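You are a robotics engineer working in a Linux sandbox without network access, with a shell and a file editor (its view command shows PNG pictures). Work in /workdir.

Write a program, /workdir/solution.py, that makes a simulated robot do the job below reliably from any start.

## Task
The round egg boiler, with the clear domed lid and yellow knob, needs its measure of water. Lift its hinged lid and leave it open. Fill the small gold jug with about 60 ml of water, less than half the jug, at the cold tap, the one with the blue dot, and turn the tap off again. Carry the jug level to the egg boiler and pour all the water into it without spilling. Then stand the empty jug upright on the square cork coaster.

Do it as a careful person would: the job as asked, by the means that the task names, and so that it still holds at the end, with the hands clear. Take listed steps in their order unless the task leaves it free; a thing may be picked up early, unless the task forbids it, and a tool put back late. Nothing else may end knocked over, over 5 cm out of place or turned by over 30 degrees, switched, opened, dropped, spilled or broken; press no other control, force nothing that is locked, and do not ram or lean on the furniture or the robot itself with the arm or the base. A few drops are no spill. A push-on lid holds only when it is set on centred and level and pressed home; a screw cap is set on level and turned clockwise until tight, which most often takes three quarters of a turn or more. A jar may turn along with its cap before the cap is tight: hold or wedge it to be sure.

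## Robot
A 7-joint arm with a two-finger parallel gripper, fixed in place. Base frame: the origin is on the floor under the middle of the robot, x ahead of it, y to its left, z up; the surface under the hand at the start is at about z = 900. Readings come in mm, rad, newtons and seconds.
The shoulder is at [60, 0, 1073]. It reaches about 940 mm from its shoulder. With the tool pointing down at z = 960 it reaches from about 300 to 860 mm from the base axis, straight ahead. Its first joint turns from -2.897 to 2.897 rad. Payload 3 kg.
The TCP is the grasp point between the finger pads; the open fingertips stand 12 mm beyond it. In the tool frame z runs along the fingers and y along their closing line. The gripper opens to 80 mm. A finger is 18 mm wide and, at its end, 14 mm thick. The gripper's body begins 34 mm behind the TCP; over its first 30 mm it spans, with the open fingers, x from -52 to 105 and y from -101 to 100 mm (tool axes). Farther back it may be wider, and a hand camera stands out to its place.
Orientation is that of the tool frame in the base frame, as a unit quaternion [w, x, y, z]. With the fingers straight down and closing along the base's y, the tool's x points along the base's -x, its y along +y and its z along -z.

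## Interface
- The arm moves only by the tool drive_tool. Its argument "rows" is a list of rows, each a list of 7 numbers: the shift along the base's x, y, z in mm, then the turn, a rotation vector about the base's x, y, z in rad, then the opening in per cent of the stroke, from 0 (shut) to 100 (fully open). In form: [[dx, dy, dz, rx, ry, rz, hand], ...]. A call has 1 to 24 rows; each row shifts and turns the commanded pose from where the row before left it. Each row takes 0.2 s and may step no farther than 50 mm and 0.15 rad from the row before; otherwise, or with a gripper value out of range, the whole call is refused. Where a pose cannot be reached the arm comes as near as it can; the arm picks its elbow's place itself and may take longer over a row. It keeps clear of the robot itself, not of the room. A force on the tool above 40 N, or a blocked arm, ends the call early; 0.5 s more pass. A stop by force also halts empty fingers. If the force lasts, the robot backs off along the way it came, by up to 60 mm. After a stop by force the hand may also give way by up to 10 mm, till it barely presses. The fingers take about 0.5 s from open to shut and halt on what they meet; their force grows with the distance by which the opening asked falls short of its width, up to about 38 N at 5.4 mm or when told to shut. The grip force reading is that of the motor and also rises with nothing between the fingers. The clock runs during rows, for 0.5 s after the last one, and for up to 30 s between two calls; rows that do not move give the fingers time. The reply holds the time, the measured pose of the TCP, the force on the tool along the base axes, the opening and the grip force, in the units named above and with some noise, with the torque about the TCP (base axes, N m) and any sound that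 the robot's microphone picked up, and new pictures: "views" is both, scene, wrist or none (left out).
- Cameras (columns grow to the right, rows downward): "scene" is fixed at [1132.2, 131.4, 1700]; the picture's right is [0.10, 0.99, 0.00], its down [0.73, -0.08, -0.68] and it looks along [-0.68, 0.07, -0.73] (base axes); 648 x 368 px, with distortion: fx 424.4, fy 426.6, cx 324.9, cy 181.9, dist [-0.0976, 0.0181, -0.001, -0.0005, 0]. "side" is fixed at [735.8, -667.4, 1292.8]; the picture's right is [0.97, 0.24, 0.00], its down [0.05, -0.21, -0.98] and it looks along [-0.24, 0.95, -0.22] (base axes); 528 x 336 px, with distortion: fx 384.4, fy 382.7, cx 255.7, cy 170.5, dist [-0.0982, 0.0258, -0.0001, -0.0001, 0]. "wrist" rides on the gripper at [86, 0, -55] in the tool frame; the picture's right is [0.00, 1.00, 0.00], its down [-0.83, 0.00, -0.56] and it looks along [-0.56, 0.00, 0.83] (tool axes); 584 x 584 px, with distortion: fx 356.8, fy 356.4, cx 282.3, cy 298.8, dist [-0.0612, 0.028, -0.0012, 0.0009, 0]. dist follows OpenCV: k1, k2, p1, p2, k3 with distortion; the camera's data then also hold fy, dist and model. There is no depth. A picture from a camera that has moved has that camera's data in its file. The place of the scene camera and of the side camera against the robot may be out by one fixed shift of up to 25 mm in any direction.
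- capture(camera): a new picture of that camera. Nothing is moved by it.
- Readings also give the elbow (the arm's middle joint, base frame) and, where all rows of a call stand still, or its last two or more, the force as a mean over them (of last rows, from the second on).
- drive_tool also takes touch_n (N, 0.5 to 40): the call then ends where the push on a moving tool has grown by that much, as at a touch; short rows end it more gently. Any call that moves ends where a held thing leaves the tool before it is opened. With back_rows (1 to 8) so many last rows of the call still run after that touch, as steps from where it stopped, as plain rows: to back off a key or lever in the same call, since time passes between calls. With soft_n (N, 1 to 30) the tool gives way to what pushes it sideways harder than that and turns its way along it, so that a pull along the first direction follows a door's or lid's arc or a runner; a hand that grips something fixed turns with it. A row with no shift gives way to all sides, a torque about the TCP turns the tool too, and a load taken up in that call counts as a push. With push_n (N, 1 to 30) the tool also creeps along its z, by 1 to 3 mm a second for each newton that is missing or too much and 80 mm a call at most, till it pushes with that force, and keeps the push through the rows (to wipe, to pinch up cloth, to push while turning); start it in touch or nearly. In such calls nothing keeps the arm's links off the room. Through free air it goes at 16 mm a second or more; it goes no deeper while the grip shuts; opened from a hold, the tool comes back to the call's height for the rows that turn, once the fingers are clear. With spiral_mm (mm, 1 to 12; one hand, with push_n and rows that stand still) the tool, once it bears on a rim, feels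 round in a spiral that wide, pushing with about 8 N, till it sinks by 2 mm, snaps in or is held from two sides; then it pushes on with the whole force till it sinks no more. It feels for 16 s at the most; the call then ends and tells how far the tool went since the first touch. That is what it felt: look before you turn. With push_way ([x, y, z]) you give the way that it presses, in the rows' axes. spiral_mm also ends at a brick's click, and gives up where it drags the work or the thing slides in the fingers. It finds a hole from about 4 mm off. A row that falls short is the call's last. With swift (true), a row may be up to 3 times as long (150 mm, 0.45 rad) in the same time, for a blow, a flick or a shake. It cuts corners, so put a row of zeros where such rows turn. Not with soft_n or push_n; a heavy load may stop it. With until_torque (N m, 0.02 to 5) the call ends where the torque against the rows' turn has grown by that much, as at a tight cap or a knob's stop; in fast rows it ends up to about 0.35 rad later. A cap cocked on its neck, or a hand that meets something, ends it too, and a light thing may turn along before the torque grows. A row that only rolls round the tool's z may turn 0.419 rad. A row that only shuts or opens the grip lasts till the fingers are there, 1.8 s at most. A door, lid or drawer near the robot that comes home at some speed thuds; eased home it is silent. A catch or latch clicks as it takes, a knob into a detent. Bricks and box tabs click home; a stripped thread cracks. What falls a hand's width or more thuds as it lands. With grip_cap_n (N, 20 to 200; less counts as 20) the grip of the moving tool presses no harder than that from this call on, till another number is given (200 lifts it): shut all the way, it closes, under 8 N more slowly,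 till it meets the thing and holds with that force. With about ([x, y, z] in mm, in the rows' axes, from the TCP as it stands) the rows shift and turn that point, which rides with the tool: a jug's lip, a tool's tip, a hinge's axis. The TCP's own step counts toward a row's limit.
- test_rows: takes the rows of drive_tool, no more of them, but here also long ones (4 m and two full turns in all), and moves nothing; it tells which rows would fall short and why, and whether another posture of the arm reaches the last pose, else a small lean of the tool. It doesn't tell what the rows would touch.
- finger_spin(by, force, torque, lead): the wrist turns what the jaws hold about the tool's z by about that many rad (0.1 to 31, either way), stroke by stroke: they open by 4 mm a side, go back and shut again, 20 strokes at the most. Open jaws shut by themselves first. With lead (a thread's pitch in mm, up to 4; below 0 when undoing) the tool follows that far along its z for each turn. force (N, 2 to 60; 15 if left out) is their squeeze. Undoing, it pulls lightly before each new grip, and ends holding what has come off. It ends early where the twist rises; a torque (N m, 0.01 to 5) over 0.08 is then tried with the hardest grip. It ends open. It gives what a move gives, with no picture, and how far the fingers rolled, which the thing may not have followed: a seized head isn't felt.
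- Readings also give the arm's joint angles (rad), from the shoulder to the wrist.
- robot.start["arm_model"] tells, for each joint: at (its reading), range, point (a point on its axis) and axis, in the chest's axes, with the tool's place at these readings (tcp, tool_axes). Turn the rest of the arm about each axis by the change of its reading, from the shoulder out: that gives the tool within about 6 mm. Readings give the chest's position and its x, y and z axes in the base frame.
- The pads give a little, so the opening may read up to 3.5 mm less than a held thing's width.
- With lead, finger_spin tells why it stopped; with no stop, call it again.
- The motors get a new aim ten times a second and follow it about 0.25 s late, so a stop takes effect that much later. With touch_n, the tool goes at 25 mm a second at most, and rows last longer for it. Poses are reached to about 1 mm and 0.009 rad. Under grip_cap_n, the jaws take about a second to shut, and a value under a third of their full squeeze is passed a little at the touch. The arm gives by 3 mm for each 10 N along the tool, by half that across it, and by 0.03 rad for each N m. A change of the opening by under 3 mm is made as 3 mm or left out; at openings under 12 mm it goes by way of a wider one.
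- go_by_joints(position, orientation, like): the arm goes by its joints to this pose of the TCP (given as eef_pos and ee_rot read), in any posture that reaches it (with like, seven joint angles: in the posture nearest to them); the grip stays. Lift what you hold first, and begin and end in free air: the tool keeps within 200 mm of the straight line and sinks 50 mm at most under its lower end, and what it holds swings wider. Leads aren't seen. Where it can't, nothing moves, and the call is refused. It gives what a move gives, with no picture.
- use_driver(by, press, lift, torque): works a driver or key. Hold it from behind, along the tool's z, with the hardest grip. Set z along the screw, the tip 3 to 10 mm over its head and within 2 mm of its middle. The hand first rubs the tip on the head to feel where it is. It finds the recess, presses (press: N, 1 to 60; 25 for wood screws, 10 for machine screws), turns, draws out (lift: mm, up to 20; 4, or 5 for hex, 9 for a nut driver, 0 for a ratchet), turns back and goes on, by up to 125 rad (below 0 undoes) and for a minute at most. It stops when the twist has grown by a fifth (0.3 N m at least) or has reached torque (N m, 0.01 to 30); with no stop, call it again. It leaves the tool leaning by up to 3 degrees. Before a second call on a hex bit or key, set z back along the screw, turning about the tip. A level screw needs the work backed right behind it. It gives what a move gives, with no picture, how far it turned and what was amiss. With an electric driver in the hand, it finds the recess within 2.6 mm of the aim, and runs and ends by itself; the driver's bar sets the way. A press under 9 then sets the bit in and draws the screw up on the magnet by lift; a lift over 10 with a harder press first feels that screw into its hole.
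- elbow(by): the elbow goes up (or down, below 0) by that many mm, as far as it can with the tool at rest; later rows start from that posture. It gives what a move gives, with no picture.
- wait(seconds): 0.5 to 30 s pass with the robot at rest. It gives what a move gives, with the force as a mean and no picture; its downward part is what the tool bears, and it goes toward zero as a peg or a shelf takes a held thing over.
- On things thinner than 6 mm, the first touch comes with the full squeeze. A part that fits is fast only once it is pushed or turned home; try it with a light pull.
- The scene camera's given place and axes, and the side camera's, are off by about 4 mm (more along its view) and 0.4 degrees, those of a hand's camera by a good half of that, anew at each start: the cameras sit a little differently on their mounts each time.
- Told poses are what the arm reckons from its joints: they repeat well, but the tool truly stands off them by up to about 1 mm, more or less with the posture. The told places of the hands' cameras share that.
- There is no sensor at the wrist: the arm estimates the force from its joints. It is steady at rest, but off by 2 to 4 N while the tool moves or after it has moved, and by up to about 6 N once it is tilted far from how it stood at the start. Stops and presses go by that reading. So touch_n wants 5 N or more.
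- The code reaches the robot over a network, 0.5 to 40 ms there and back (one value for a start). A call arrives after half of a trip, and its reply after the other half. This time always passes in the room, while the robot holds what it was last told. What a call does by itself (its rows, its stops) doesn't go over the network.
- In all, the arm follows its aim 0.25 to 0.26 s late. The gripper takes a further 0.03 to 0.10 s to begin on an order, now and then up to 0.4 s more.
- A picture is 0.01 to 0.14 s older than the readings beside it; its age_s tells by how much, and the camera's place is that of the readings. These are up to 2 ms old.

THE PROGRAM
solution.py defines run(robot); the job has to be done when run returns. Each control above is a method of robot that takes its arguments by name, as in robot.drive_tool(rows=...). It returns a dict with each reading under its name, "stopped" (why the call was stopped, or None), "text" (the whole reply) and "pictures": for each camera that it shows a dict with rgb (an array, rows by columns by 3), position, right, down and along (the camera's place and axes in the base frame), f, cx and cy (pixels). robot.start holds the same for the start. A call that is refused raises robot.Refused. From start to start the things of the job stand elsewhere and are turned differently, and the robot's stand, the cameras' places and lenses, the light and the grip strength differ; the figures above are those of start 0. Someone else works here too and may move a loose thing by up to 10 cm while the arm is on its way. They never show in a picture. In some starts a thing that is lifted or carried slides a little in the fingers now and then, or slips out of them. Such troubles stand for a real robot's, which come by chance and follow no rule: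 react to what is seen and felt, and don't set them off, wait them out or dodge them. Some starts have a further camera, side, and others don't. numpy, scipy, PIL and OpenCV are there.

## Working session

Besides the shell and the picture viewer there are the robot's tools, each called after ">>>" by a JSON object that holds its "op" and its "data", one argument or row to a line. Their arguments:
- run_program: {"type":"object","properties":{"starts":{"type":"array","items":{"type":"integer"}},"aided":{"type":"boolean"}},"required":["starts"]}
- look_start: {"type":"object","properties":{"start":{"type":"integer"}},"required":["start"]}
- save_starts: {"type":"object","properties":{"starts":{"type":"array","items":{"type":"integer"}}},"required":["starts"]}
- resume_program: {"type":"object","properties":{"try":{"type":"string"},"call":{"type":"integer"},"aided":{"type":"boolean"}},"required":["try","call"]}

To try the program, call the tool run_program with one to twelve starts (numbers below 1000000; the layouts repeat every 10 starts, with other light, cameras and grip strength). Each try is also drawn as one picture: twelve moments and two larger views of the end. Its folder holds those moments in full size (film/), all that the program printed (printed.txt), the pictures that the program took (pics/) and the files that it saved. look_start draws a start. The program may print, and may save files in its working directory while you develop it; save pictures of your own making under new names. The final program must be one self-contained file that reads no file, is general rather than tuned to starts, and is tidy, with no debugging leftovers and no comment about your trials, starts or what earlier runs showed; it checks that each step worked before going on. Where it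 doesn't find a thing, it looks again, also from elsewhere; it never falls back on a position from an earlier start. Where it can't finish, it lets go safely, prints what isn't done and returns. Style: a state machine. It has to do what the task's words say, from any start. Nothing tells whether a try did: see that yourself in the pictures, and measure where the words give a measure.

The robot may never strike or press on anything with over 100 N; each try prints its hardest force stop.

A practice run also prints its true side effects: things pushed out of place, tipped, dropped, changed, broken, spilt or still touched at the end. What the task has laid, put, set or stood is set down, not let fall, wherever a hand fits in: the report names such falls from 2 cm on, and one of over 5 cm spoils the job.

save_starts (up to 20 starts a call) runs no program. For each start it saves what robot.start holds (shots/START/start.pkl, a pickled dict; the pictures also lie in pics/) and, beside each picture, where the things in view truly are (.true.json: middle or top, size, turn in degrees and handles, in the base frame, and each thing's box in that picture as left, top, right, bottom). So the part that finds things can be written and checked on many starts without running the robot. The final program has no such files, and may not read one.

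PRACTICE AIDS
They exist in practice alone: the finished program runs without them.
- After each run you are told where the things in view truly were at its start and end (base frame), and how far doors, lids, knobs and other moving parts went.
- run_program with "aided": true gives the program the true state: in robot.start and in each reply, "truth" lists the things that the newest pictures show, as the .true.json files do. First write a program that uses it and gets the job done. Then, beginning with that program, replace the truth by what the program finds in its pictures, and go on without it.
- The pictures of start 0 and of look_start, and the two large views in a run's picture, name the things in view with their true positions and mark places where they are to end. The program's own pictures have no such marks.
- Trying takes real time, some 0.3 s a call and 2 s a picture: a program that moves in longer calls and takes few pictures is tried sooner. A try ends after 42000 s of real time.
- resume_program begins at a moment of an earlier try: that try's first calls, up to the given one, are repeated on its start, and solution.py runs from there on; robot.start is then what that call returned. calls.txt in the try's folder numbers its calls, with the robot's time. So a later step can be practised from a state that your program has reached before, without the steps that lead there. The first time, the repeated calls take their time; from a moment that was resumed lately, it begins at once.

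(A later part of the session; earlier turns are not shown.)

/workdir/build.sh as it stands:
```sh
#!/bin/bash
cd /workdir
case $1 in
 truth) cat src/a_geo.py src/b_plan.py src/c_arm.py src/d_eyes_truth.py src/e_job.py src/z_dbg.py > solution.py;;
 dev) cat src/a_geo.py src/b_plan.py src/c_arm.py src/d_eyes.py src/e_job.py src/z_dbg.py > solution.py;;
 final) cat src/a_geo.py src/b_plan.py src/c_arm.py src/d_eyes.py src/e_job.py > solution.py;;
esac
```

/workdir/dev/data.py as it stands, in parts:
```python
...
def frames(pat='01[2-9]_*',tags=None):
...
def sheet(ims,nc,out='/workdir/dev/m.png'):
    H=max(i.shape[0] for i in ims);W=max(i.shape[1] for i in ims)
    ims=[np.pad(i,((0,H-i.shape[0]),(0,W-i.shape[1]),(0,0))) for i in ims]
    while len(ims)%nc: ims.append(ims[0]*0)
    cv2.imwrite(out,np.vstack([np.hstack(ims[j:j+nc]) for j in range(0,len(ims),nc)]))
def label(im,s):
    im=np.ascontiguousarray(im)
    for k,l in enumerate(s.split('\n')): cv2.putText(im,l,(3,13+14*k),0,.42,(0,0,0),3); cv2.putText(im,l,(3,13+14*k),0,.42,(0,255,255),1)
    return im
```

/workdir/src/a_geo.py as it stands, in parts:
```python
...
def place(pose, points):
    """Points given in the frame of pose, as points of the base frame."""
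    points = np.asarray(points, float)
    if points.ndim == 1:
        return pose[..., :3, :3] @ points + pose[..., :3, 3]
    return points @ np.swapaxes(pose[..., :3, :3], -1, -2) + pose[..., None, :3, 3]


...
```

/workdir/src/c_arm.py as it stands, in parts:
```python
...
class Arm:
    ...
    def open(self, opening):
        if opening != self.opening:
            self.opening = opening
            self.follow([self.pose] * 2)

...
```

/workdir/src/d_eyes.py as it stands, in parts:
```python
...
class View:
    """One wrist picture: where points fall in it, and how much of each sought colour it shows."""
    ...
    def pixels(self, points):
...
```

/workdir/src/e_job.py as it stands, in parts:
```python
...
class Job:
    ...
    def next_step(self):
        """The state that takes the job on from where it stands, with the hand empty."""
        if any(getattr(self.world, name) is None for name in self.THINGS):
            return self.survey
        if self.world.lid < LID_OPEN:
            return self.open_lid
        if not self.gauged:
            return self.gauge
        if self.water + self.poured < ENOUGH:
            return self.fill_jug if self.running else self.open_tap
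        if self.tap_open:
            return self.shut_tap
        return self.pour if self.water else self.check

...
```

```bash
cd /workdir && cat > dev/tx.py <<'EOF'
exec(open('/workdir/dev/data.py').read()+open('/workdir/src/c_arm.py').read()+open('/workdir/src/d_eyes.py').read())
ims=[]
for d in sorted(sum([glob.glob('/workdir/runs/'+a) for a in sys.argv[1:]],[])):
    for name,pic,w,seen,r in frames(d[14:],('jug_has_water',)):
        J=r['world']['jug']; v=View(pic); c=v.pixels(place(J,(0,0,60))); x0,y0=int(c[0])-70,int(c[1])-70
        im=np.uint8(255*(pic['rgb'][max(y0,0):y0+140,x0:x0+140,::-1]/255.)**.6); ims.append(label(cv2.resize(im,(240,240),interpolation=cv2.INTER_CUBIC),name[:-14]))
sheet(ims,6)
EOF
python3 dev/tx.py 020_start38 '027_*' '028_*'; tail -3 runs/020_start38/printed.txt
```

```text
[0 survey] [23 open_lid] lid 0/-0.0 [42 open_lid] lid 37/36.6 [66 open_lid] (boiler off 1mm -5deg) lid 90/89.3 [73 open_tap] stream False lever 9.5/8.4 [98 open_tap] stream False lever 12.0/10.7 [116 open_tap] stream False lever 14.5/12.8 [135 open_tap] stream False lever 17.0/15.5 [155 open_tap] stream False lever 19.5/17.7 [174 open_tap] stream True lever 22.0/20.4 [193 fill_jug] water 89 [19.4 17.3] [240 shut_tap] stream False lever 1.4/-0.0 [264 pour] lid 90/89.3 weighed [-16.3 -15.3] [339 check] wet False lid 90/89.7 Done: about 89 ml poured.
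```

View /workdir/dev/m.png

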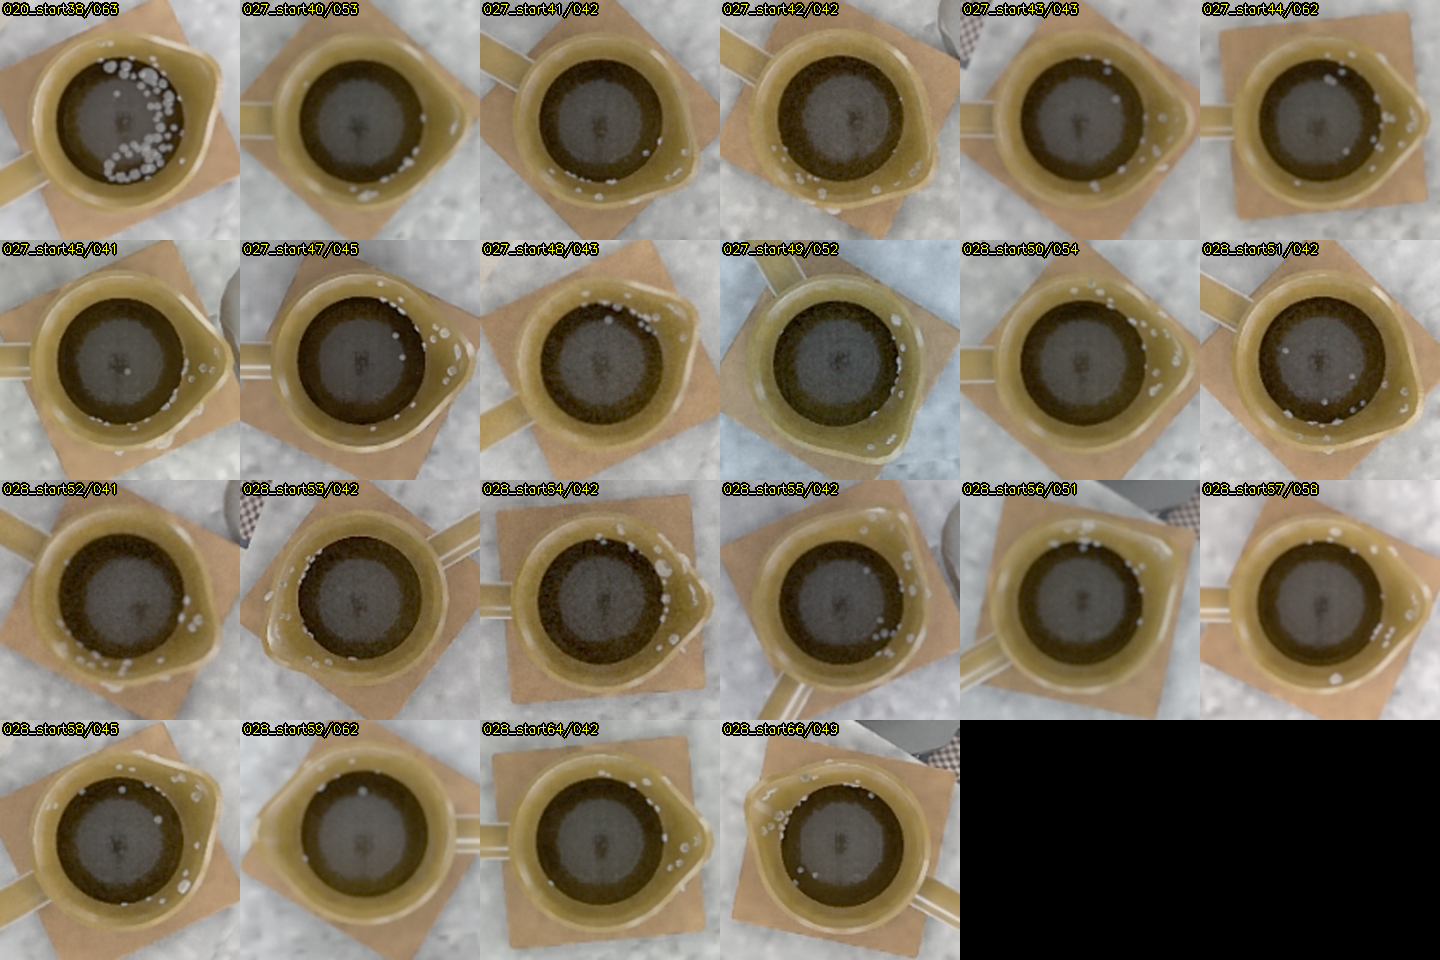

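```bash
cd /workdir && cat > dev/ty.py <<'EOF'
exec(open('/workdir/dev/data.py').read()+open('/workdir/src/c_arm.py').read()+open('/workdir/src/d_eyes.py').read())
c=[]
for name,pic,w,seen,r in frames('02[078]_*',('survey',)):
    if 'jug' in w and 'gilt cream jug' in seen and int(name.split('/')[1][:3])<12:
        p=np.array(pic['position']); c.append((np.linalg.norm(p[:2]-w['jug'][:2,3]),name,pic,w['jug']))
ims=[]
for d,name,pic,J in sorted(c,key=lambda x:x[0])[:6]:
    v=View(pic); q=v.pixels(place(J,(0,0,60))); x0,y0=int(q[0])-50,int(q[1])-50
    im=np.pad(pic['rgb'],((60,60),(60,60),(0,0)))[y0+60:y0+160,x0+60:x0+160,::-1]
    ims.append(label(cv2.resize(np.uint8(255*(im/255.)**.6),(240,240),interpolation=cv2.INTER_CUBIC),name[:-7]+' %d'%d))
sheet(ims,6)
EOF
python3 dev/ty.py
```

```text
(no output)
```

View /workdir/dev/m.png

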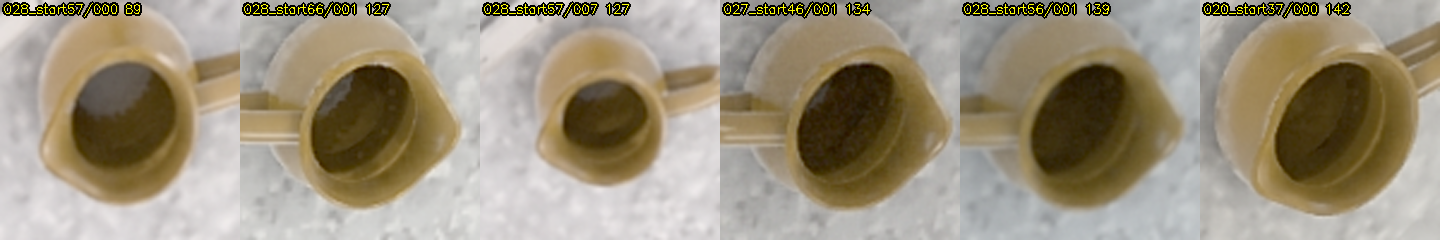

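```bash
cd /workdir && python3 - <<'EOF'
p='src/e_job.py'; s=open(p).read()
s=s.replace('''for name in self.THINGS):
            return self.survey
''','''for name in self.THINGS):
            return self.shut_tap if self.tap_open else self.survey
''')
open(p,'w').write(s)
EOF
./build.sh dev; python3 -c "import solution"
```

```text
(no output)
```

>>> {"op": "run_program", "data": {
  "starts": [70,71,72,73,74,75,76,77,78,79,62,69],
  "aided": true
}}

```text
start 70: the program ran to its end; ended at 264 s after 182 calls; force stops 0; side effects: none; picture: runs/029_start70/film.png
truly, at the start (base frame, mm): egg boiler lid middle [733.0, 177.0, 1014.0], turned to -0.0 degrees (shut 0.0, open 95.0); gilt cream jug middle [763.0, -60.0, 943.0], turned -62.0 degrees; egg boiler middle [729.0, 179.0, 935.0], turned -119.0 degrees; cork coaster middle [478.0, 52.0, 902.0], turned 56.0 degrees
truly, at the end (base frame, mm): egg boiler lid middle [848.0, 113.0, 1062.0], turned to 89.5 degrees (shut 0.0, open 95.0); gilt cream jug middle [482.0, 33.0, 948.0], turned -83.0 degrees; egg boiler middle [731.0, 182.0, 935.0], turned -120.0 degrees; cork coaster middle [478.0, 52.0, 902.0], turned 56.0 degrees; egg boiler switch middle [656.0, 239.0, 932.0], turned to 0.0 degrees (shut 0.0, open 18.0); egg boiler plug middle [863.0, 283.0, 922.0], turned 45.0 degrees; egg boiler cord middle [920.0, 164.0, 916.0]; cold tap middle [640.0, 499.0, 1035.0], turned to -0.0 degrees (shut 0.0, open 90.0)
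truly, parts that move: egg boiler lid turns from 0 (shut) to 95 (open) degrees: -0 at the start, -0 to 89.5 on the way, 89.5 at the end; cold tap turns from 0 (shut) to 90 (open) degrees: 0 at the start, 0 to 7.5 on the way, -0 at the end; egg boiler switch turns from 0 (shut) to 18 (open) degrees: 0 at the start, 0 to 0 on the way, 0 at the end; hot tap turns from 0 (shut) to 90 (open) degrees: 0 at the start, 0 to 0 on the way, 0 at the end; third net curtain turns from -4 (shut) to 80 (open) degrees: -0 at the start, -0 to -0 on the way, -0 at the end; soap drawer slides from 0 (shut) to 180 (open) mm: 0 at the start, 0 to 0 on the way, 0 at the end; round mirror turns from -25 (shut) to 15 (open) degrees: -0 at the start, -0 to -0 on the way, -0 at the end; washer programme dial turns from 0 (shut) to 225 (open) degrees: -0 at the start, -0 to -0 on the way, -0 at the end
[0 survey] [15 open_lid] lid 0/-0.0 [36 open_lid] lid 45/45.8 [58 open_lid] lid 87/89.4 [62 open_tap] [66 shift_jug] shift_jug: the jug has been moved
[78 recover] [82 open_tap] stream True lever 8.3/7.1 [103 fill_jug] slid 4/1 water 60 flow 3.7 n 14 [161 gauge] seen 56 [166 shut_tap] stream False lever 1.6/-0.0 [184 pour] lid 87/89.4 (gap 11@16/17 arm 56) [252 check] wet False lid 88/89.5 Done: about 60 ml poured.

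start 71: the program ran to its end; ended at 248 s after 168 calls; force stops 0; side effects: none; picture: runs/029_start71/film.png
truly, at the start (base frame, mm): egg boiler lid middle [365.0, 616.0, 1014.0], turned to -0.0 degrees (shut 0.0, open 95.0); gilt cream jug middle [468.0, 422.0, 943.0], turned -60.0 degrees; egg boiler middle [366.0, 612.0, 935.0], turned 12.0 degrees; cork coaster middle [316.0, 428.0, 902.0], turned -166.0 degrees; egg boiler switch middle [374.0, 518.0, 932.0], turned to 0.0 degrees (shut 0.0, open 18.0)
truly, at the end (base frame, mm): egg boiler lid middle [342.0, 746.0, 1063.0], turned to 88.3 degrees (shut 0.0, open 95.0); gilt cream jug middle [324.0, 411.0, 948.0], turned -61.0 degrees; egg boiler middle [365.0, 614.0, 935.0], turned 10.0 degrees; cork coaster middle [316.0, 428.0, 902.0], turned -166.0 degrees; egg boiler switch middle [370.0, 520.0, 932.0], turned to 0.0 degrees (shut 0.0, open 18.0); egg boiler cord middle [411.0, 771.0, 934.0]; cold tap middle [100.0, 805.0, 1035.0], turned to -0.0 degrees (shut 0.0, open 90.0); egg boiler plug middle [416.0, 810.0, 921.0], turned 86.0 degrees
truly, parts that move: egg boiler lid turns from 0 (shut) to 95 (open) degrees: -0 at the start, -0 to 88.3 on the way, 88.3 at the end; egg boiler switch turns from 0 (shut) to 18 (open) degrees: 0 at the start, 0 to 0 on the way, 0 at the end; cold tap turns from 0 (shut) to 90 (open) degrees: 0 at the start, 0 to 7.7 on the way, -0 at the end; hot tap turns from 0 (shut) to 90 (open) degrees: 0 at the start, 0 to 0 on the way, 0 at the end; third net curtain turns from -4 (shut) to 80 (open) degrees: -0 at the start, -0 to -0 on the way, -0 at the end; soap drawer slides from 0 (shut) to 180 (open) mm: 0 at the start,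 0 to 0 on the way, 0 at the end; round mirror turns from -25 (shut) to 15 (open) degrees: -0 at the start, -0 to -0 on the way, -0 at the end; washer programme dial turns from 0 (shut) to 225 (open) degrees: -0 at the start, -0 to -0 on the way, -0 at the end
[0 survey] [11 open_lid] lid 0/-0.0 [32 open_lid] lid 45/45.2 [55 open_lid] lid 88/88.3 [59 open_tap] stream True lever 8.3/7.7 [85 fill_jug] water 60 flow 4.3 n 12 [142 gauge] seen 56 [147 shut_tap] stream False lever 0.9/-0.0 [168 pour] lid 88/88.3 [236 check] wet False lid 88/88.3 Done: about 60 ml poured.

start 72: the program ran to its end; ended at 250 s after 179 calls; force stops 0; side effects: none; picture: runs/029_start72/film.png
truly, at the start (base frame, mm): egg boiler lid middle [351.0, 646.0, 1014.0], turned to -0.0 degrees (shut 0.0, open 95.0); gilt cream jug middle [453.0, 387.0, 943.0], turned -25.0 degrees; egg boiler middle [355.0, 644.0, 935.0], turned 74.0 degrees; cork coaster middle [292.0, 449.0, 904.0], turned 35.0 degrees
truly, at the end (base frame, mm): egg boiler lid middle [217.0, 687.0, 1060.0], turned to 92.5 degrees (shut 0.0, open 95.0); gilt cream jug middle [303.0, 435.0, 949.0], turned -59.0 degrees; egg boiler middle [352.0, 646.0, 935.0], turned 73.0 degrees; cork coaster middle [291.0, 449.0, 904.0], turned 35.0 degrees; egg boiler switch middle [438.0, 607.0, 932.0], turned to 0.0 degrees (shut 0.0, open 18.0); cold tap middle [100.0, 805.0, 1035.0], turned to -0.0 degrees (shut 0.0, open 90.0); egg boiler cord middle [346.0, 773.0, 946.0]; egg boiler plug middle [410.0, 810.0, 922.0], turned 90.0 degrees
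truly, parts that move: egg boiler lid turns from 0 (shut) to 95 (open) degrees: -0 at the start, -0 to 92.5 on the way, 92.5 at the end; cold tap turns from 0 (shut) to 90 (open) degrees: 0 at the start, 0 to 7.8 on the way, -0 at the end; hot tap turns from 0 (shut) to 90 (open) degrees: 0 at the start, 0 to 0 on the way, 0 at the end; third net curtain turns from -4 (shut) to 80 (open) degrees: -0 at the start, -0 to -0 on the way, -0 at the end; egg boiler switch turns from 0 (shut) to 18 (open) degrees: 0 at the start, 0 to 0 on the way, 0 at the end; round mirror turns from -25 (shut) to 15 (open) degrees: -0 at the start, -0 to -0 on the way, -0 at the end; soap drawer slides from 0 (shut) to 180 (open) mm: 0 at the start, 0 to 0 on the way, 0 at the end
[0 survey] [12 open_lid] lid 0/-0.0 [41 open_lid] lid 93/92.5 [46 open_tap] stream True lever 8.3/5.3 [73 fill_jug] slid 4/3 water 61 flow 2.1 n 27 [145 gauge] seen 50 [149 shut_tap] stream False lever -0.4/-0.0 [174 pour] lid 93/92.5 [238 check] wet False lid 93/92.5 Done: about 54 ml poured.

start 73: the program ran to its end; ended at 267 s after 192 calls; force stops 0; side effects: none; picture: runs/029_start73/film.png
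truly, at the start (base frame, mm): egg boiler lid middle [565.0, -583.0, 1014.0], turned to -0.0 degrees (shut 0.0, open 95.0); gilt cream jug middle [258.0, -698.0, 943.0], turned -168.0 degrees; egg boiler middle [561.0, -582.0, 935.0], turned -96.0 degrees; cork coaster middle [258.0, -527.0, 902.0], turned 163.0 degrees; cold tap middle [705.0, -300.0, 1035.0], turned to 0.0 degrees (shut 0.0, open 90.0); hot tap middle [711.0, -110.0, 1035.0], turned to 0.0 degrees (shut 0.0, open 90.0)
truly, at the end (base frame, mm): egg boiler lid middle [704.0, -601.0, 1057.0], turned to 95.0 degrees (shut 0.0, open 95.0); gilt cream jug middle [267.0, -516.0, 948.0], turned 50.0 degrees; egg boiler middle [561.0, -586.0, 935.0], turned -96.0 degrees; cork coaster middle [258.0, -527.0, 902.0], turned 163.0 degrees; egg boiler switch middle [469.0, -563.0, 932.0], turned to 0.0 degrees (shut 0.0, open 18.0); cold tap middle [705.0, -300.0, 1035.0], turned to -0.0 degrees (shut 0.0, open 90.0); egg boiler plug middle [710.0, -612.0, 921.0], turned 0.0 degrees; egg boiler cord middle [678.0, -680.0, 923.0]; tied bunch of daffodils middle [918.0, -373.0, 1087.0], turned 0.0 degrees
truly, parts that move: egg boiler lid turns from 0 (shut) to 95 (open) degrees: -0 at the start, -0 to 95 on the way, 95 at the end; cold tap turns from 0 (shut) to 90 (open) degrees: 0 at the start, 0 to 8.6 on the way, -0 at the end; hot tap turns from 0 (shut) to 90 (open) degrees: 0 at the start, 0 to 0 on the way, 0 at the end; egg boiler switch turns from 0 (shut) to 18 (open) degrees: 0 at the start, 0 to 0 on the way, 0 at the end; third net curtain turns from -4 (shut) to 80 (open) degrees: -0 at the start, -0 to -0 on the way, -0 at the end; soap drawer slides from 0 (shut) to 180 (open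) mm: 0 at the start, 0 to 0 on the way, 0 at the end; round mirror turns from -25 (shut) to 15 (open) degrees: -0 at the start, -0 to -0 on the way, -0 at the end; second net curtain turns from -4 (shut) to 80 (open) degrees: -0 at the start, -0 to -0 on the way, -0 at the end
[0 survey] [17 open_lid] lid 0/-0.0 [37 open_lid] lid 36/35.3 [62 open_lid] lid 93/95.0 [68 open_tap] stream True lever 8.3/8.5 [92 fill_jug]   ! 109.7 drive_tool stopped in row 3: the held thing left the tool; the commanded pose is now the measured one [] [0.3, -1.5, -0.3]
fill_jug: the arm did not get there (stopped in row 3: the held thing left the tool; the commanded pose is now the measured one)
[110 recover] [114 gauge] seen None wet False [118 fill_jug] water 60 flow 5.5 n 9 [164 gauge] seen 56 [168 shut_tap] stream False lever -0.5/-0.0 [187 pour] lid 94/95.0 slid 7/5 slid 5/2 [256 check] wet False lid 94/95.0 Done: about 60 ml poured.

start 74: the program ran to its end; ended at 292 s after 206 calls; force stops 0; side effects: none; picture: runs/029_start74/film.png
truly, at the start (base frame, mm): egg boiler lid middle [761.0, 368.0, 1014.0], turned to -0.0 degrees (shut 0.0, open 95.0); gilt cream jug middle [589.0, 132.0, 943.0], turned -31.0 degrees; egg boiler middle [758.0, 370.0, 935.0], turned -115.0 degrees; cork coaster middle [433.0, 248.0, 902.0], turned 39.0 degrees; egg boiler switch middle [678.0, 420.0, 932.0], turned to 0.0 degrees (shut 0.0, open 18.0)
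truly, at the end (base frame, mm): egg boiler lid middle [883.0, 318.0, 1062.0], turned to 89.5 degrees (shut 0.0, open 95.0); gilt cream jug middle [437.0, 239.0, 948.0], turned -56.0 degrees; egg boiler middle [757.0, 368.0, 935.0], turned -112.0 degrees; cork coaster middle [433.0, 248.0, 902.0], turned 39.0 degrees; egg boiler switch middle [674.0, 414.0, 932.0], turned to 0.0 degrees (shut 0.0, open 18.0); egg boiler cord middle [856.0, 445.0, 915.0]; egg boiler plug middle [721.0, 567.0, 921.0], turned 46.0 degrees; kitchen roll middle [1029.0, 230.0, 1026.0], turned 45.0 degrees
truly, parts that move: egg boiler lid turns from 0 (shut) to 95 (open) degrees: -0 at the start, -0 to 89.5 on the way, 89.5 at the end; egg boiler switch turns from 0 (shut) to 18 (open) degrees: 0 at the start, 0 to 0 on the way, 0 at the end; cold tap turns from 0 (shut) to 90 (open) degrees: 0 at the start, 0 to 9.1 on the way, -0 at the end; hot tap turns from 0 (shut) to 90 (open) degrees: 0 at the start, 0 to 0 on the way, 0 at the end; round mirror turns from -25 (shut) to 15 (open) degrees: -0 at the start, -0 to -0 on the way, -0 at the end; soap drawer slides from 0 (shut) to 180 (open) mm: 0 at the start, 0 to 0 on the way, 0 at the end; washer programme dial turns from 0 (shut) to 225 (open) degrees: -0 at the start, -0 to -0 on the way, -0 at the end; third net curtain turns from -4 (shut) to 80 (open) degrees: -0 at the start, -0 to -0 on the way, -0 at the end
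[0 survey] survey: cannot find the taps
[32 recover] [32 survey] [41 open_lid] lid 0/-0.0 [61 open_lid] lid 34/34.5 [85 open_lid] lid 88/89.4 [90 open_tap] stream True lever 8.3/8.8 [115 fill_jug] water 60 flow 5.3 n 10 [162 gauge] seen 52 [167 shut_tap] stream False lever -2.2/-0.0 [185 pour] lid 88/89.4   ! 212.3 drive_tool stopped in row 5: the held thing left the tool; the commanded pose is now the measured one [] [-0.5, 1.6, -0.2]
pour: the arm did not get there (stopped in row 5: the held thing left the tool; the commanded pose is now the measured one)
[212 recover] [216 gauge] seen None wet True [221 pour] lid 88/89.4 [280 check] wet False lid 88/89.5 Done: about 56 ml poured.

start 75: the program ran to its end; ended at 287 s after 211 calls; force stops 0; side effects: none; picture: runs/029_start75/film.png
truly, at the start (base frame, mm): egg boiler lid middle [539.0, 585.0, 1014.0], turned to -0.0 degrees (shut 0.0, open 95.0); gilt cream jug middle [567.0, 387.0, 943.0], turned -32.0 degrees; egg boiler middle [544.0, 584.0, 935.0], turned 77.0 degrees; cork coaster middle [233.0, 386.0, 902.0], turned -90.0 degrees
truly, at the end (base frame, mm): egg boiler lid middle [403.0, 616.0, 1059.0], turned to 93.2 degrees (shut 0.0, open 95.0); gilt cream jug middle [249.0, 391.0, 948.0], turned 5.0 degrees; egg boiler middle [541.0, 585.0, 935.0], turned 78.0 degrees; cork coaster middle [233.0, 386.0, 902.0], turned -90.0 degrees; egg boiler cord middle [397.0, 666.0, 922.0]; egg boiler switch middle [630.0, 553.0, 932.0], turned to 0.0 degrees (shut 0.0, open 18.0); egg boiler plug middle [368.0, 760.0, 920.0], turned 88.0 degrees
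truly, parts that move: egg boiler lid turns from 0 (shut) to 95 (open) degrees: -0 at the start, -0 to 93.2 on the way, 93.2 at the end; cold tap turns from 0 (shut) to 90 (open) degrees: 0 at the start, 0 to 7.9 on the way, -0 at the end; hot tap turns from 0 (shut) to 90 (open) degrees: 0 at the start, 0 to 0 on the way, 0 at the end; third net curtain turns from -4 (shut) to 80 (open) degrees: -0 at the start, -0 to -0 on the way, -0 at the end; egg boiler switch turns from 0 (shut) to 18 (open) degrees: 0 at the start, 0 to 0 on the way, 0 at the end; round mirror turns from -25 (shut) to 15 (open) degrees: -0 at the start, -0 to -0 on the way, -0 at the end; washer programme dial turns from 0 (shut) to 225 (open) degrees: -0 at the start, -0 to -0 on the way, -0 at the end; soap drawer slides from 0 (shut) to 180 (open) mm: 0 at the start, 0 to 0 on the way, 0 at the end
[0 survey] [21 open_lid] lid 0/-0.0 [46 open_lid] lid 92/92.3 [52 open_tap] stream True lever 8.3/7.9 [78 fill_jug]   ! 97.1 drive_tool stopped in row 3: the held thing left the tool; the commanded pose is now the measured one [] [1.1, -2.4, -3.1]
fill_jug: the arm did not get there (stopped in row 3: the held thing left the tool; the commanded pose is now the measured one)
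[97 recover] [101 gauge] seen None wet False [106 fill_jug]   ! 120.6 drive_tool stopped in row 3: the held thing left the tool; the commanded pose is now the measured one [] [0.4, -1.9, -3.5]
fill_jug: the arm did not get there (stopped in row 3: the held thing left the tool; the commanded pose is now the measured one)
[121 recover] [124 gauge] seen None wet False [130 fill_jug] water 60 flow 3.7 n 14 [183 gauge] seen 65 [188 shut_tap] stream False lever 0.7/-0.0 [210 pour] lid 92/92.3 (gap 10@10/17 arm 49) (gap 10@1/13 arm 62) [274 check] wet False lid 93/93.2 Done: about 61 ml poured.

start 76: the program ran to its end; ended at 284 s after 187 calls; force stops 0; side effects: none; picture: runs/029_start76/film.png
truly, at the start (base frame, mm): egg boiler lid middle [554.0, 437.0, 1014.0], turned to -0.0 degrees (shut 0.0, open 95.0); gilt cream jug middle [297.0, 351.0, 943.0], turned -46.0 degrees; egg boiler middle [550.0, 437.0, 935.0], turned -88.0 degrees; cork coaster middle [143.0, 354.0, 902.0], turned 155.0 degrees; kitchen roll middle [817.0, 300.0, 1026.0], turned 45.0 degrees
truly, at the end (base frame, mm): egg boiler lid middle [687.0, 437.0, 1063.0], turned to 88.5 degrees (shut 0.0, open 95.0); gilt cream jug middle [130.0, 365.0, 948.0], turned 137.0 degrees; egg boiler middle [552.0, 436.0, 935.0], turned -90.0 degrees; cork coaster middle [143.0, 354.0, 902.0], turned 155.0 degrees; egg boiler switch middle [459.0, 448.0, 932.0], turned to 0.0 degrees (shut 0.0, open 18.0); kitchen roll middle [817.0, 300.0, 1026.0], turned 45.0 degrees; egg boiler cord middle [654.0, 542.0, 916.0]; egg boiler plug middle [509.0, 637.0, 922.0], turned 45.0 degrees; round mirror middle [760.0, 718.0, 1151.0], turned to -0.0 degrees (shut -25.0, open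 15.0); kitchen roll holder middle [817.0, 300.0, 1057.0], turned 45.0 degrees
truly, parts that move: egg boiler lid turns from 0 (shut) to 95 (open) degrees: -0 at the start, -0 to 88.5 on the way, 88.5 at the end; egg boiler switch turns from 0 (shut) to 18 (open) degrees: 0 at the start, 0 to 0 on the way, 0 at the end; round mirror turns from -25 (shut) to 15 (open) degrees: -0 at the start, -0 to -0 on the way, -0 at the end; cold tap turns from 0 (shut) to 90 (open) degrees: 0 at the start, 0 to 9.2 on the way, -0 at the end; hot tap turns from 0 (shut) to 90 (open) degrees: 0 at the start, 0 to 0 on the way, 0 at the end; soap drawer slides from 0 (shut) to 180 (open) mm: 0 at the start, 0 to 0 on the way, 0 at the end; second net curtain turns from -4 (shut) to 80 (open) degrees: -0 at the start, -0 to -0 on the way, -0 at the end; washer programme dial turns from 0 (shut) to 225 (open) degrees: -0 at the start, -0 to -0 on the way, -0 at the end
[0 survey] survey: cannot find the coaster
[56 recover] [56 survey] [61 open_lid] lid 0/-0.0 [81 open_lid] lid 45/44.9 [103 open_lid] lid 87/88.5 [109 open_tap] stream True lever 8.3/9.0 [134 fill_jug] water 60 flow 5.3 n 9 [187 gauge] seen 56 [190 shut_tap] stream False lever -2.0/-0.0 [209 pour] lid 88/88.5 [274 check] wet False lid 88/88.5 Done: about 60 ml poured.

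start 77: the program ran to its end; ended at 253 s after 172 calls; force stops 0; side effects: none; picture: runs/029_start77/film.png
truly, at the start (base frame, mm): egg boiler lid middle [640.0, 354.0, 1014.0], turned to -0.0 degrees (shut 0.0, open 95.0); gilt cream jug middle [469.0, 93.0, 943.0], turned 112.0 degrees; egg boiler middle [637.0, 357.0, 935.0], turned -137.0 degrees; cork coaster middle [385.0, 302.0, 902.0], turned 17.0 degrees
truly, at the end (base frame, mm): egg boiler lid middle [731.0, 261.0, 1063.0], turned to 87.5 degrees (shut 0.0, open 95.0); gilt cream jug middle [396.0, 297.0, 948.0], turned -47.0 degrees; egg boiler middle [640.0, 357.0, 935.0], turned -136.0 degrees; cork coaster middle [385.0, 302.0, 902.0], turned 17.0 degrees; egg boiler switch middle [584.0, 433.0, 932.0], turned to 0.0 degrees (shut 0.0, open 18.0); egg boiler cord middle [792.0, 354.0, 916.0]; egg boiler plug middle [721.0, 495.0, 922.0], turned 45.0 degrees
truly, parts that move: egg boiler lid turns from 0 (shut) to 95 (open) degrees: -0 at the start, -0 to 87.5 on the way, 87.5 at the end; cold tap turns from 0 (shut) to 90 (open) degrees: 0 at the start, 0 to 7.2 on the way, -0 at the end; hot tap turns from 0 (shut) to 90 (open) degrees: 0 at the start, 0 to 0 on the way, 0 at the end; third net curtain turns from -4 (shut) to 80 (open) degrees: -0 at the start, -0 to -0 on the way, -0 at the end; egg boiler switch turns from 0 (shut) to 18 (open) degrees: 0 at the start, 0 to 0 on the way, 0 at the end; round mirror turns from -25 (shut) to 15 (open) degrees: -0 at the start, -0 to -0 on the way, -0 at the end; soap drawer slides from 0 (shut) to 180 (open) mm: 0 at the start, 0 to 0 on the way, 0 at the end; washer programme dial turns from 0 (shut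) to 225 (open) degrees: -0 at the start, -0 to -0 on the way, -0 at the end
[0 survey] [24 open_lid] lid 0/-0.0 [49 open_lid] lid 55/54.9 [70 open_lid] lid 87/87.5 [75 open_tap] stream True lever 8.3/7.2 [100 fill_jug] water 60 flow 4.0 n 13 [153 gauge] seen 53 [157 shut_tap] stream False lever 2.5/-0.0 [175 pour] lid 87/87.5 (gap 15@16/17 arm 12) [241 check] wet False lid 87/87.5 Done: about 57 ml poured.

start 78: the program ran to its end; ended at 240 s after 161 calls; force stops 0; side effects: none; picture: runs/029_start78/film.png
truly, at the start (base frame, mm): egg boiler lid middle [511.0, 602.0, 1014.0], turned to -0.0 degrees (shut 0.0, open 95.0); gilt cream jug middle [684.0, 494.0, 943.0], turned -92.0 degrees; egg boiler middle [510.0, 598.0, 935.0], turned -12.0 degrees; cork coaster middle [464.0, 317.0, 902.0], turned 154.0 degrees; egg boiler switch middle [479.0, 509.0, 932.0], turned to 0.0 degrees (shut 0.0, open 18.0)
truly, at the end (base frame, mm): egg boiler lid middle [541.0, 730.0, 1063.0], turned to 88.3 degrees (shut 0.0, open 95.0); gilt cream jug middle [475.0, 307.0, 948.0], turned -21.0 degrees; egg boiler middle [514.0, 599.0, 935.0], turned -12.0 degrees; cork coaster middle [464.0, 317.0, 902.0], turned 154.0 degrees; egg boiler switch middle [483.0, 510.0, 932.0], turned to 0.0 degrees (shut 0.0, open 18.0); egg boiler plug middle [462.0, 760.0, 921.0], turned 91.0 degrees; egg boiler cord middle [571.0, 756.0, 949.0]; cold tap middle [150.0, 755.0, 1035.0], turned to -0.0 degrees (shut 0.0, open 90.0)
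truly, parts that move: egg boiler lid turns from 0 (shut) to 95 (open) degrees: -0 at the start, -0 to 88.3 on the way, 88.3 at the end; egg boiler switch turns from 0 (shut) to 18 (open) degrees: 0 at the start, 0 to 0 on the way, 0 at the end; cold tap turns from 0 (shut) to 90 (open) degrees: 0 at the start, 0 to 9.3 on the way, -0 at the end; hot tap turns from 0 (shut) to 90 (open) degrees: 0 at the start, 0 to 0 on the way, 0 at the end; third net curtain turns from -4 (shut) to 80 (open) degrees: -0 at the start, -0 to -0 on the way, -0 at the end; round mirror turns from -25 (shut) to 15 (open) degrees: -0 at the start, -0 to -0 on the way, -0 at the end; second net curtain turns from -4 (shut) to 80 (open) degrees: -0 at the start, -0 to -0 on the way, -0 at the end; soap drawer slides from 0 (shut) to 180 (open) mm: 0 at the start, 0 to 0 on the way, 0 at the end
[0 survey] [13 open_lid] lid 0/-0.0 [32 open_lid] lid 36/35.0 (gap 7@2/13 arm 54) [57 open_lid] lid 88/88.2 [60 open_tap] stream True lever 8.3/9.3 [82 fill_jug] slid 8/7 water 60 flow 4.9 n 10 [137 gauge] seen 64 [142 shut_tap] stream False lever -2.1/-0.0 [162 pour] lid 88/88.2 [228 check] wet False lid 88/88.3 Done: about 60 ml poured.

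start 79: the program ran to its end; ended at 251 s after 178 calls; force stops 0; side effects: none; picture: runs/029_start79/film.png
truly, at the start (base frame, mm): egg boiler lid middle [527.0, -568.0, 1014.0], turned to -0.0 degrees (shut 0.0, open 95.0); gilt cream jug middle [371.0, -813.0, 943.0], turned -179.0 degrees; egg boiler middle [523.0, -566.0, 935.0], turned -105.0 degrees; cork coaster middle [333.0, -596.0, 902.0], turned 143.0 degrees; hot tap middle [761.0, -160.0, 1035.0], turned to 0.0 degrees (shut 0.0, open 90.0); dish rack middle [575.0, 185.0, 938.0], turned 0.0 degrees
truly, at the end (base frame, mm): egg boiler lid middle [656.0, -601.0, 1062.0], turned to 89.9 degrees (shut 0.0, open 95.0); gilt cream jug middle [317.0, -602.0, 948.0], turned -155.0 degrees; egg boiler middle [525.0, -566.0, 935.0], turned -105.0 degrees; cork coaster middle [333.0, -596.0, 902.0], turned 143.0 degrees; egg boiler switch middle [437.0, -530.0, 932.0], turned to 0.0 degrees (shut 0.0, open 18.0); cold tap middle [755.0, -350.0, 1035.0], turned to -0.0 degrees (shut 0.0, open 90.0); egg boiler cord middle [696.0, -695.0, 909.0]
truly, parts that move: egg boiler lid turns from 0 (shut) to 95 (open) degrees: -0 at the start, -0 to 89.9 on the way, 89.9 at the end; hot tap turns from 0 (shut) to 90 (open) degrees: 0 at the start, 0 to 0 on the way, 0 at the end; window microwave power dial turns from 0 (shut) to 180 (open) degrees: 180 at the start, 180 to 180 on the way, 180 at the end; window microwave timer turns from 0 (shut) to 200 (open) degrees: -0 at the start, -0 to -0 on the way, -0 at the end; cold tap turns from 0 (shut) to 90 (open) degrees: 0 at the start, 0 to 7.5 on the way, -0 at the end; third net curtain turns from -4 (shut) to 80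 (open) degrees: -0 at the start, -0 to -0 on the way, -0 at the end; egg boiler switch turns from 0 (shut) to 18 (open) degrees: 0 at the start, 0 to 0 on the way, 0 at the end; soap drawer slides from 0 (shut) to 180 (open) mm: 0 at the start, 0 to 0 on the way, 0 at the end
[0 survey] [14 open_lid] lid 0/-0.0 [34 open_lid] lid 36/36.5 [59 open_lid] lid 91/89.8 [64 open_tap] [68 shift_jug] shift_jug: the jug has been moved
[74 recover] [77 open_tap] stream True lever 8.3/7.5 [101 fill_jug] water 60 flow 4.0 n 14 [156 gauge] seen 66 [159 shut_tap] stream False lever 1.4/-0.0 [180 pour] lid 91/89.8 [240 check] wet False lid 91/89.9 Done: about 62 ml poured.

start 62: the program ran to its end; ended at 306 s after 215 calls; force stops 0; side effects: none; picture: runs/029_start62/film.png
truly, at the start (base frame, mm): egg boiler lid middle [351.0, 646.0, 1014.0], turned to -0.0 degrees (shut 0.0, open 95.0); gilt cream jug middle [453.0, 387.0, 943.0], turned -25.0 degrees; egg boiler middle [355.0, 644.0, 935.0], turned 74.0 degrees; cork coaster middle [292.0, 449.0, 904.0], turned 35.0 degrees
truly, at the end (base frame, mm): egg boiler lid middle [217.0, 689.0, 1059.0], turned to 93.2 degrees (shut 0.0, open 95.0); gilt cream jug middle [279.0, 452.0, 950.0], turned -175.0 degrees; egg boiler middle [352.0, 645.0, 935.0], turned 72.0 degrees; cork coaster middle [292.0, 449.0, 904.0], turned 35.0 degrees; cold tap middle [100.0, 805.0, 1035.0], turned to -0.0 degrees (shut 0.0, open 90.0); egg boiler cord middle [348.0, 773.0, 946.0]; egg boiler plug middle [410.0, 810.0, 922.0], turned 90.0 degrees
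truly, parts that move: egg boiler lid turns from 0 (shut) to 95 (open) degrees: -0 at the start, -0 to 93.2 on the way, 93.2 at the end; egg boiler switch turns from 0 (shut) to 18 (open) degrees: 0 at the start, 0 to 0 on the way, 0 at the end; cold tap turns from 0 (shut) to 90 (open) degrees: 0 at the start, 0 to 7.6 on the way, -0 at the end; hot tap turns from 0 (shut) to 90 (open) degrees: 0 at the start, 0 to 0 on the way, 0 at the end; third net curtain turns from -4 (shut) to 80 (open) degrees: -0 at the start, -0 to -0 on the way, -0 at the end; round mirror turns from -25 (shut) to 15 (open) degrees: -0 at the start, -0 to -0 on the way, -0 at the end
[0 survey] [23 open_lid] lid 0/-0.0 [51 open_lid] lid 93/93.1 [56 open_tap] stream True lever 8.3/6.1 [82 fill_jug] fill_jug: the jug has been moved
[94 recover] [98 fill_jug] [103 shift_jug] slid 5/2 [137 fill_jug] water 60 flow 2.7 n 20 slid 4/0 [200 gauge] seen 54 [205 shut_tap] stream False lever -0.2/-0.0 [230 pour] lid 93/93.1 [295 check] wet False lid 93/93.2 Done: about 58 ml poured.

start 69: the program ran to its end; ended at 288 s after 206 calls; force stops 0; side effects: none; picture: runs/029_start69/film.png
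truly, at the start (base frame, mm): egg boiler lid middle [527.0, -568.0, 1014.0], turned to -0.0 degrees (shut 0.0, open 95.0); gilt cream jug middle [371.0, -813.0, 943.0], turned -179.0 degrees; egg boiler middle [523.0, -566.0, 935.0], turned -105.0 degrees; cork coaster middle [333.0, -596.0, 902.0], turned 143.0 degrees; egg boiler switch middle [436.0, -531.0, 932.0], turned to 0.0 degrees (shut 0.0, open 18.0); cold tap middle [755.0, -350.0, 1035.0], turned to 0.0 degrees (shut 0.0, open 90.0); hot tap middle [761.0, -160.0, 1035.0], turned to 0.0 degrees (shut 0.0, open 90.0)
truly, at the end (base frame, mm): egg boiler lid middle [658.0, -597.0, 1061.0], turned to 91.3 degrees (shut 0.0, open 95.0); gilt cream jug middle [319.0, -599.0, 948.0], turned -155.0 degrees; egg boiler middle [524.0, -562.0, 935.0], turned -105.0 degrees; cork coaster middle [333.0, -596.0, 902.0], turned 143.0 degrees; egg boiler switch middle [436.0, -527.0, 932.0], turned to 0.0 degrees (shut 0.0, open 18.0); cold tap middle [755.0, -350.0, 1035.0], turned to 0.4 degrees (shut 0.0, open 90.0); egg boiler cord middle [695.0, -692.0, 909.0]
truly, parts that move: egg boiler lid turns from 0 (shut) to 95 (open) degrees: -0 at the start, -0 to 91.3 on the way, 91.3 at the end; egg boiler switch turns from 0 (shut) to 18 (open) degrees: 0 at the start, 0 to 0 on the way, 0 at the end; cold tap turns from 0 (shut) to 90 (open) degrees: 0 at the start, 0 to 7 on the way, 0.4 at the end; hot tap turns from 0 (shut) to 90 (open) degrees: 0 at the start, 0 to 0 on the way, 0 at the end; third net curtain turns from -4 (shut) to 80 (open) degrees: -0 at the start, -0 to -0 on the way, -0 at the end; soap drawer slides from 0 (shut) to 180 (open) mm: 0 at the start, 0 to 0 on the way, 0 at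 the end; washer programme dial turns from 0 (shut) to 225 (open) degrees: -0 at the start, -0 to -0 on the way, -0 at the end; washer power key slides from 0 (shut) to 3 (open) mm: -0 at the start, -0 to -0 on the way, -0 at the end
[0 survey] (taps off 6mm 0deg) [16 open_lid] lid 0/-0.0 [36 open_lid] lid 36/36.9 [61 open_lid] lid 90/91.2 [66 open_tap] [70 shift_jug] [94 open_tap] open_tap: the arm did not get there (out of reach)
[116 recover] [118 open_tap] stream True lever 10.8/6.9 [131 fill_jug] water 60 flow 3.0 n 18 [193 gauge] seen 69 [196 shut_tap] stream False lever 5.0/0.4 [216 pour] lid 90/91.2 [277 check] wet False lid 90/91.3 Done: about 65 ml poured.
```

```bash
cd /workdir; ls runs/029_start74/*.pkl | xargs -n1 basename | tr '\n' ' '; echo; ls runs/029_start75/*.pkl | xargs -n1 basename | tr '\n' ' '; echo; ls runs/029_start73/*.pkl | xargs -n1 basename | tr '\n' ' '; echo; awk '$2>92 && $2<133' runs/029_start69/calls.txt | tr '\n' ';'; echo; awk '$2>205 && $2<222' runs/029_start74/calls.txt | tr '\n' ';'
```

```text
000_survey.pkl 001_survey.pkl 002_survey.pkl 003_survey.pkl 004_survey.pkl 005_survey.pkl 006_survey.pkl 007_find.pkl 008_find.pkl 009_confirm.pkl 010_confirm.pkl 011_confirm.pkl 012_confirm.pkl 013_find.pkl 014_find.pkl 015_find.pkl 016_stream.pkl 017_find.pkl 018_confirm.pkl 019_confirm.pkl 020_confirm.pkl 021_confirm.pkl 022_take_jug.pkl 023_move_jug.pkl 024_move_jug.pkl 025_move_jug.pkl 026_move_jug.pkl 027_move_jug.pkl 028_move_jug.pkl 029_move_jug.pkl 030_find.pkl 031_stream.pkl 032_find.pkl 033_find.pkl 034_find.pkl 035_confirm.pkl 036_confirm.pkl 037_confirm.pkl 038_confirm.pkl 039_take_jug.pkl 040_find.pkl 041_jug_has_water.pkl 042_find.pkl 043_find.pkl 044_find.pkl 045_confirm.pkl 046_confirm.pkl 047_confirm.pkl 048_confirm.pkl 049_take_jug.pkl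 050_move_jug.pkl 051_move_jug.pkl 052_confirm.pkl 053_move_jug.pkl 054_move_jug.pkl 055_confirm.pkl 056_move_jug.pkl 057_find.pkl 058_jug_has_water.pkl 059_find.pkl 060_find.pkl 
000_survey.pkl 001_survey.pkl 002_survey.pkl 003_find.pkl 004_find.pkl 005_confirm.pkl 006_confirm.pkl 007_confirm.pkl 008_confirm.pkl 009_find.pkl 010_find.pkl 011_stream.pkl 012_find.pkl 013_confirm.pkl 014_confirm.pkl 015_confirm.pkl 016_confirm.pkl 017_take_jug.pkl 018_find.pkl 019_jug_has_water.pkl 020_find.pkl 021_confirm.pkl 022_confirm.pkl 023_confirm.pkl 024_confirm.pkl 025_take_jug.pkl 026_find.pkl 027_jug_has_water.pkl 028_find.pkl 029_confirm.pkl 030_confirm.pkl 031_confirm.pkl 032_confirm.pkl 033_take_jug.pkl 034_move_jug.pkl 035_move_jug.pkl 036_move_jug.pkl 037_move_jug.pkl 038_move_jug.pkl 039_move_jug.pkl 040_move_jug.pkl 041_find.pkl 042_stream.pkl 043_find.pkl 044_find.pkl 045_find.pkl 046_confirm.pkl 047_confirm.pkl 048_confirm.pkl 049_confirm.pkl 050_take_jug.pkl 051_move_jug.pkl 052_move_jug.pkl 053_confirm.pkl 054_move_jug.pkl 055_move_jug.pkl 056_confirm.pkl 057_move_jug.pkl 058_find.pkl 059_jug_has_water.pkl 060_find.pkl 061_find.pkl 
000_survey.pkl 001_survey.pkl 002_survey.pkl 003_find.pkl 004_find.pkl 005_confirm.pkl 006_confirm.pkl 007_confirm.pkl 008_confirm.pkl 009_find.pkl 010_find.pkl 011_find.pkl 012_stream.pkl 013_find.pkl 014_confirm.pkl 015_confirm.pkl 016_confirm.pkl 017_confirm.pkl 018_take_jug.pkl 019_find.pkl 020_jug_has_water.pkl 021_find.pkl 022_confirm.pkl 023_confirm.pkl 024_confirm.pkl 025_confirm.pkl 026_take_jug.pkl 027_move_jug.pkl 028_move_jug.pkl 029_move_jug.pkl 030_move_jug.pkl 031_move_jug.pkl 032_move_jug.pkl 033_move_jug.pkl 034_find.pkl 035_stream.pkl 036_find.pkl 037_find.pkl 038_find.pkl 039_confirm.pkl 040_confirm.pkl 041_confirm.pkl 042_confirm.pkl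 043_take_jug.pkl 044_move_jug.pkl 045_move_jug.pkl 046_confirm.pkl 047_move_jug.pkl 048_move_jug.pkl 049_confirm.pkl 050_move_jug.pkl 051_find.pkl 052_jug_has_water.pkl 053_find.pkl 054_find.pkl 
65 92.5 s drive_tool;66 93.8 s drive_tool;67 95.4 s go_by_joints;68 97.7 s go_by_joints;69 99.8 s go_by_joints;70 99.8 s capture;71 102.7 s drive_tool;72 104.5 s go_by_joints;73 105.8 s go_by_joints;74 107.9 s drive_tool;75 110.5 s drive_tool;76 112.8 s drive_tool;77 114.8 s drive_tool;78 116.1 s drive_tool;79 117.5 s drive_tool;80 118.7 s go_by_joints;81 120.8 s drive_tool;82 123.2 s drive_tool;83 124.5 s drive_tool;84 125.6 s drive_tool;85 127.0 s drive_tool;86 128.3 s drive_tool;87 130.0 s go_by_joints;88 131.4 s go_by_joints;89 131.5 s capture;
136 205.4 s drive_tool;137 205.5 s capture;138 206.7 s drive_tool;139 206.7 s capture;140 207.8 s drive_tool;141 207.8 s capture;142 209.1 s drive_tool;143 209.1 s capture;144 210.5 s drive_tool;145 210.5 s capture;146 212.3 s drive_tool;147 213.4 s drive_tool;148 214.6 s drive_tool;149 216.1 s drive_tool;150 217.4 s drive_tool;151 219.2 s go_by_joints;152 219.3 s capture;153 221.3 s go_by_joints;154 221.3 s capture;
```

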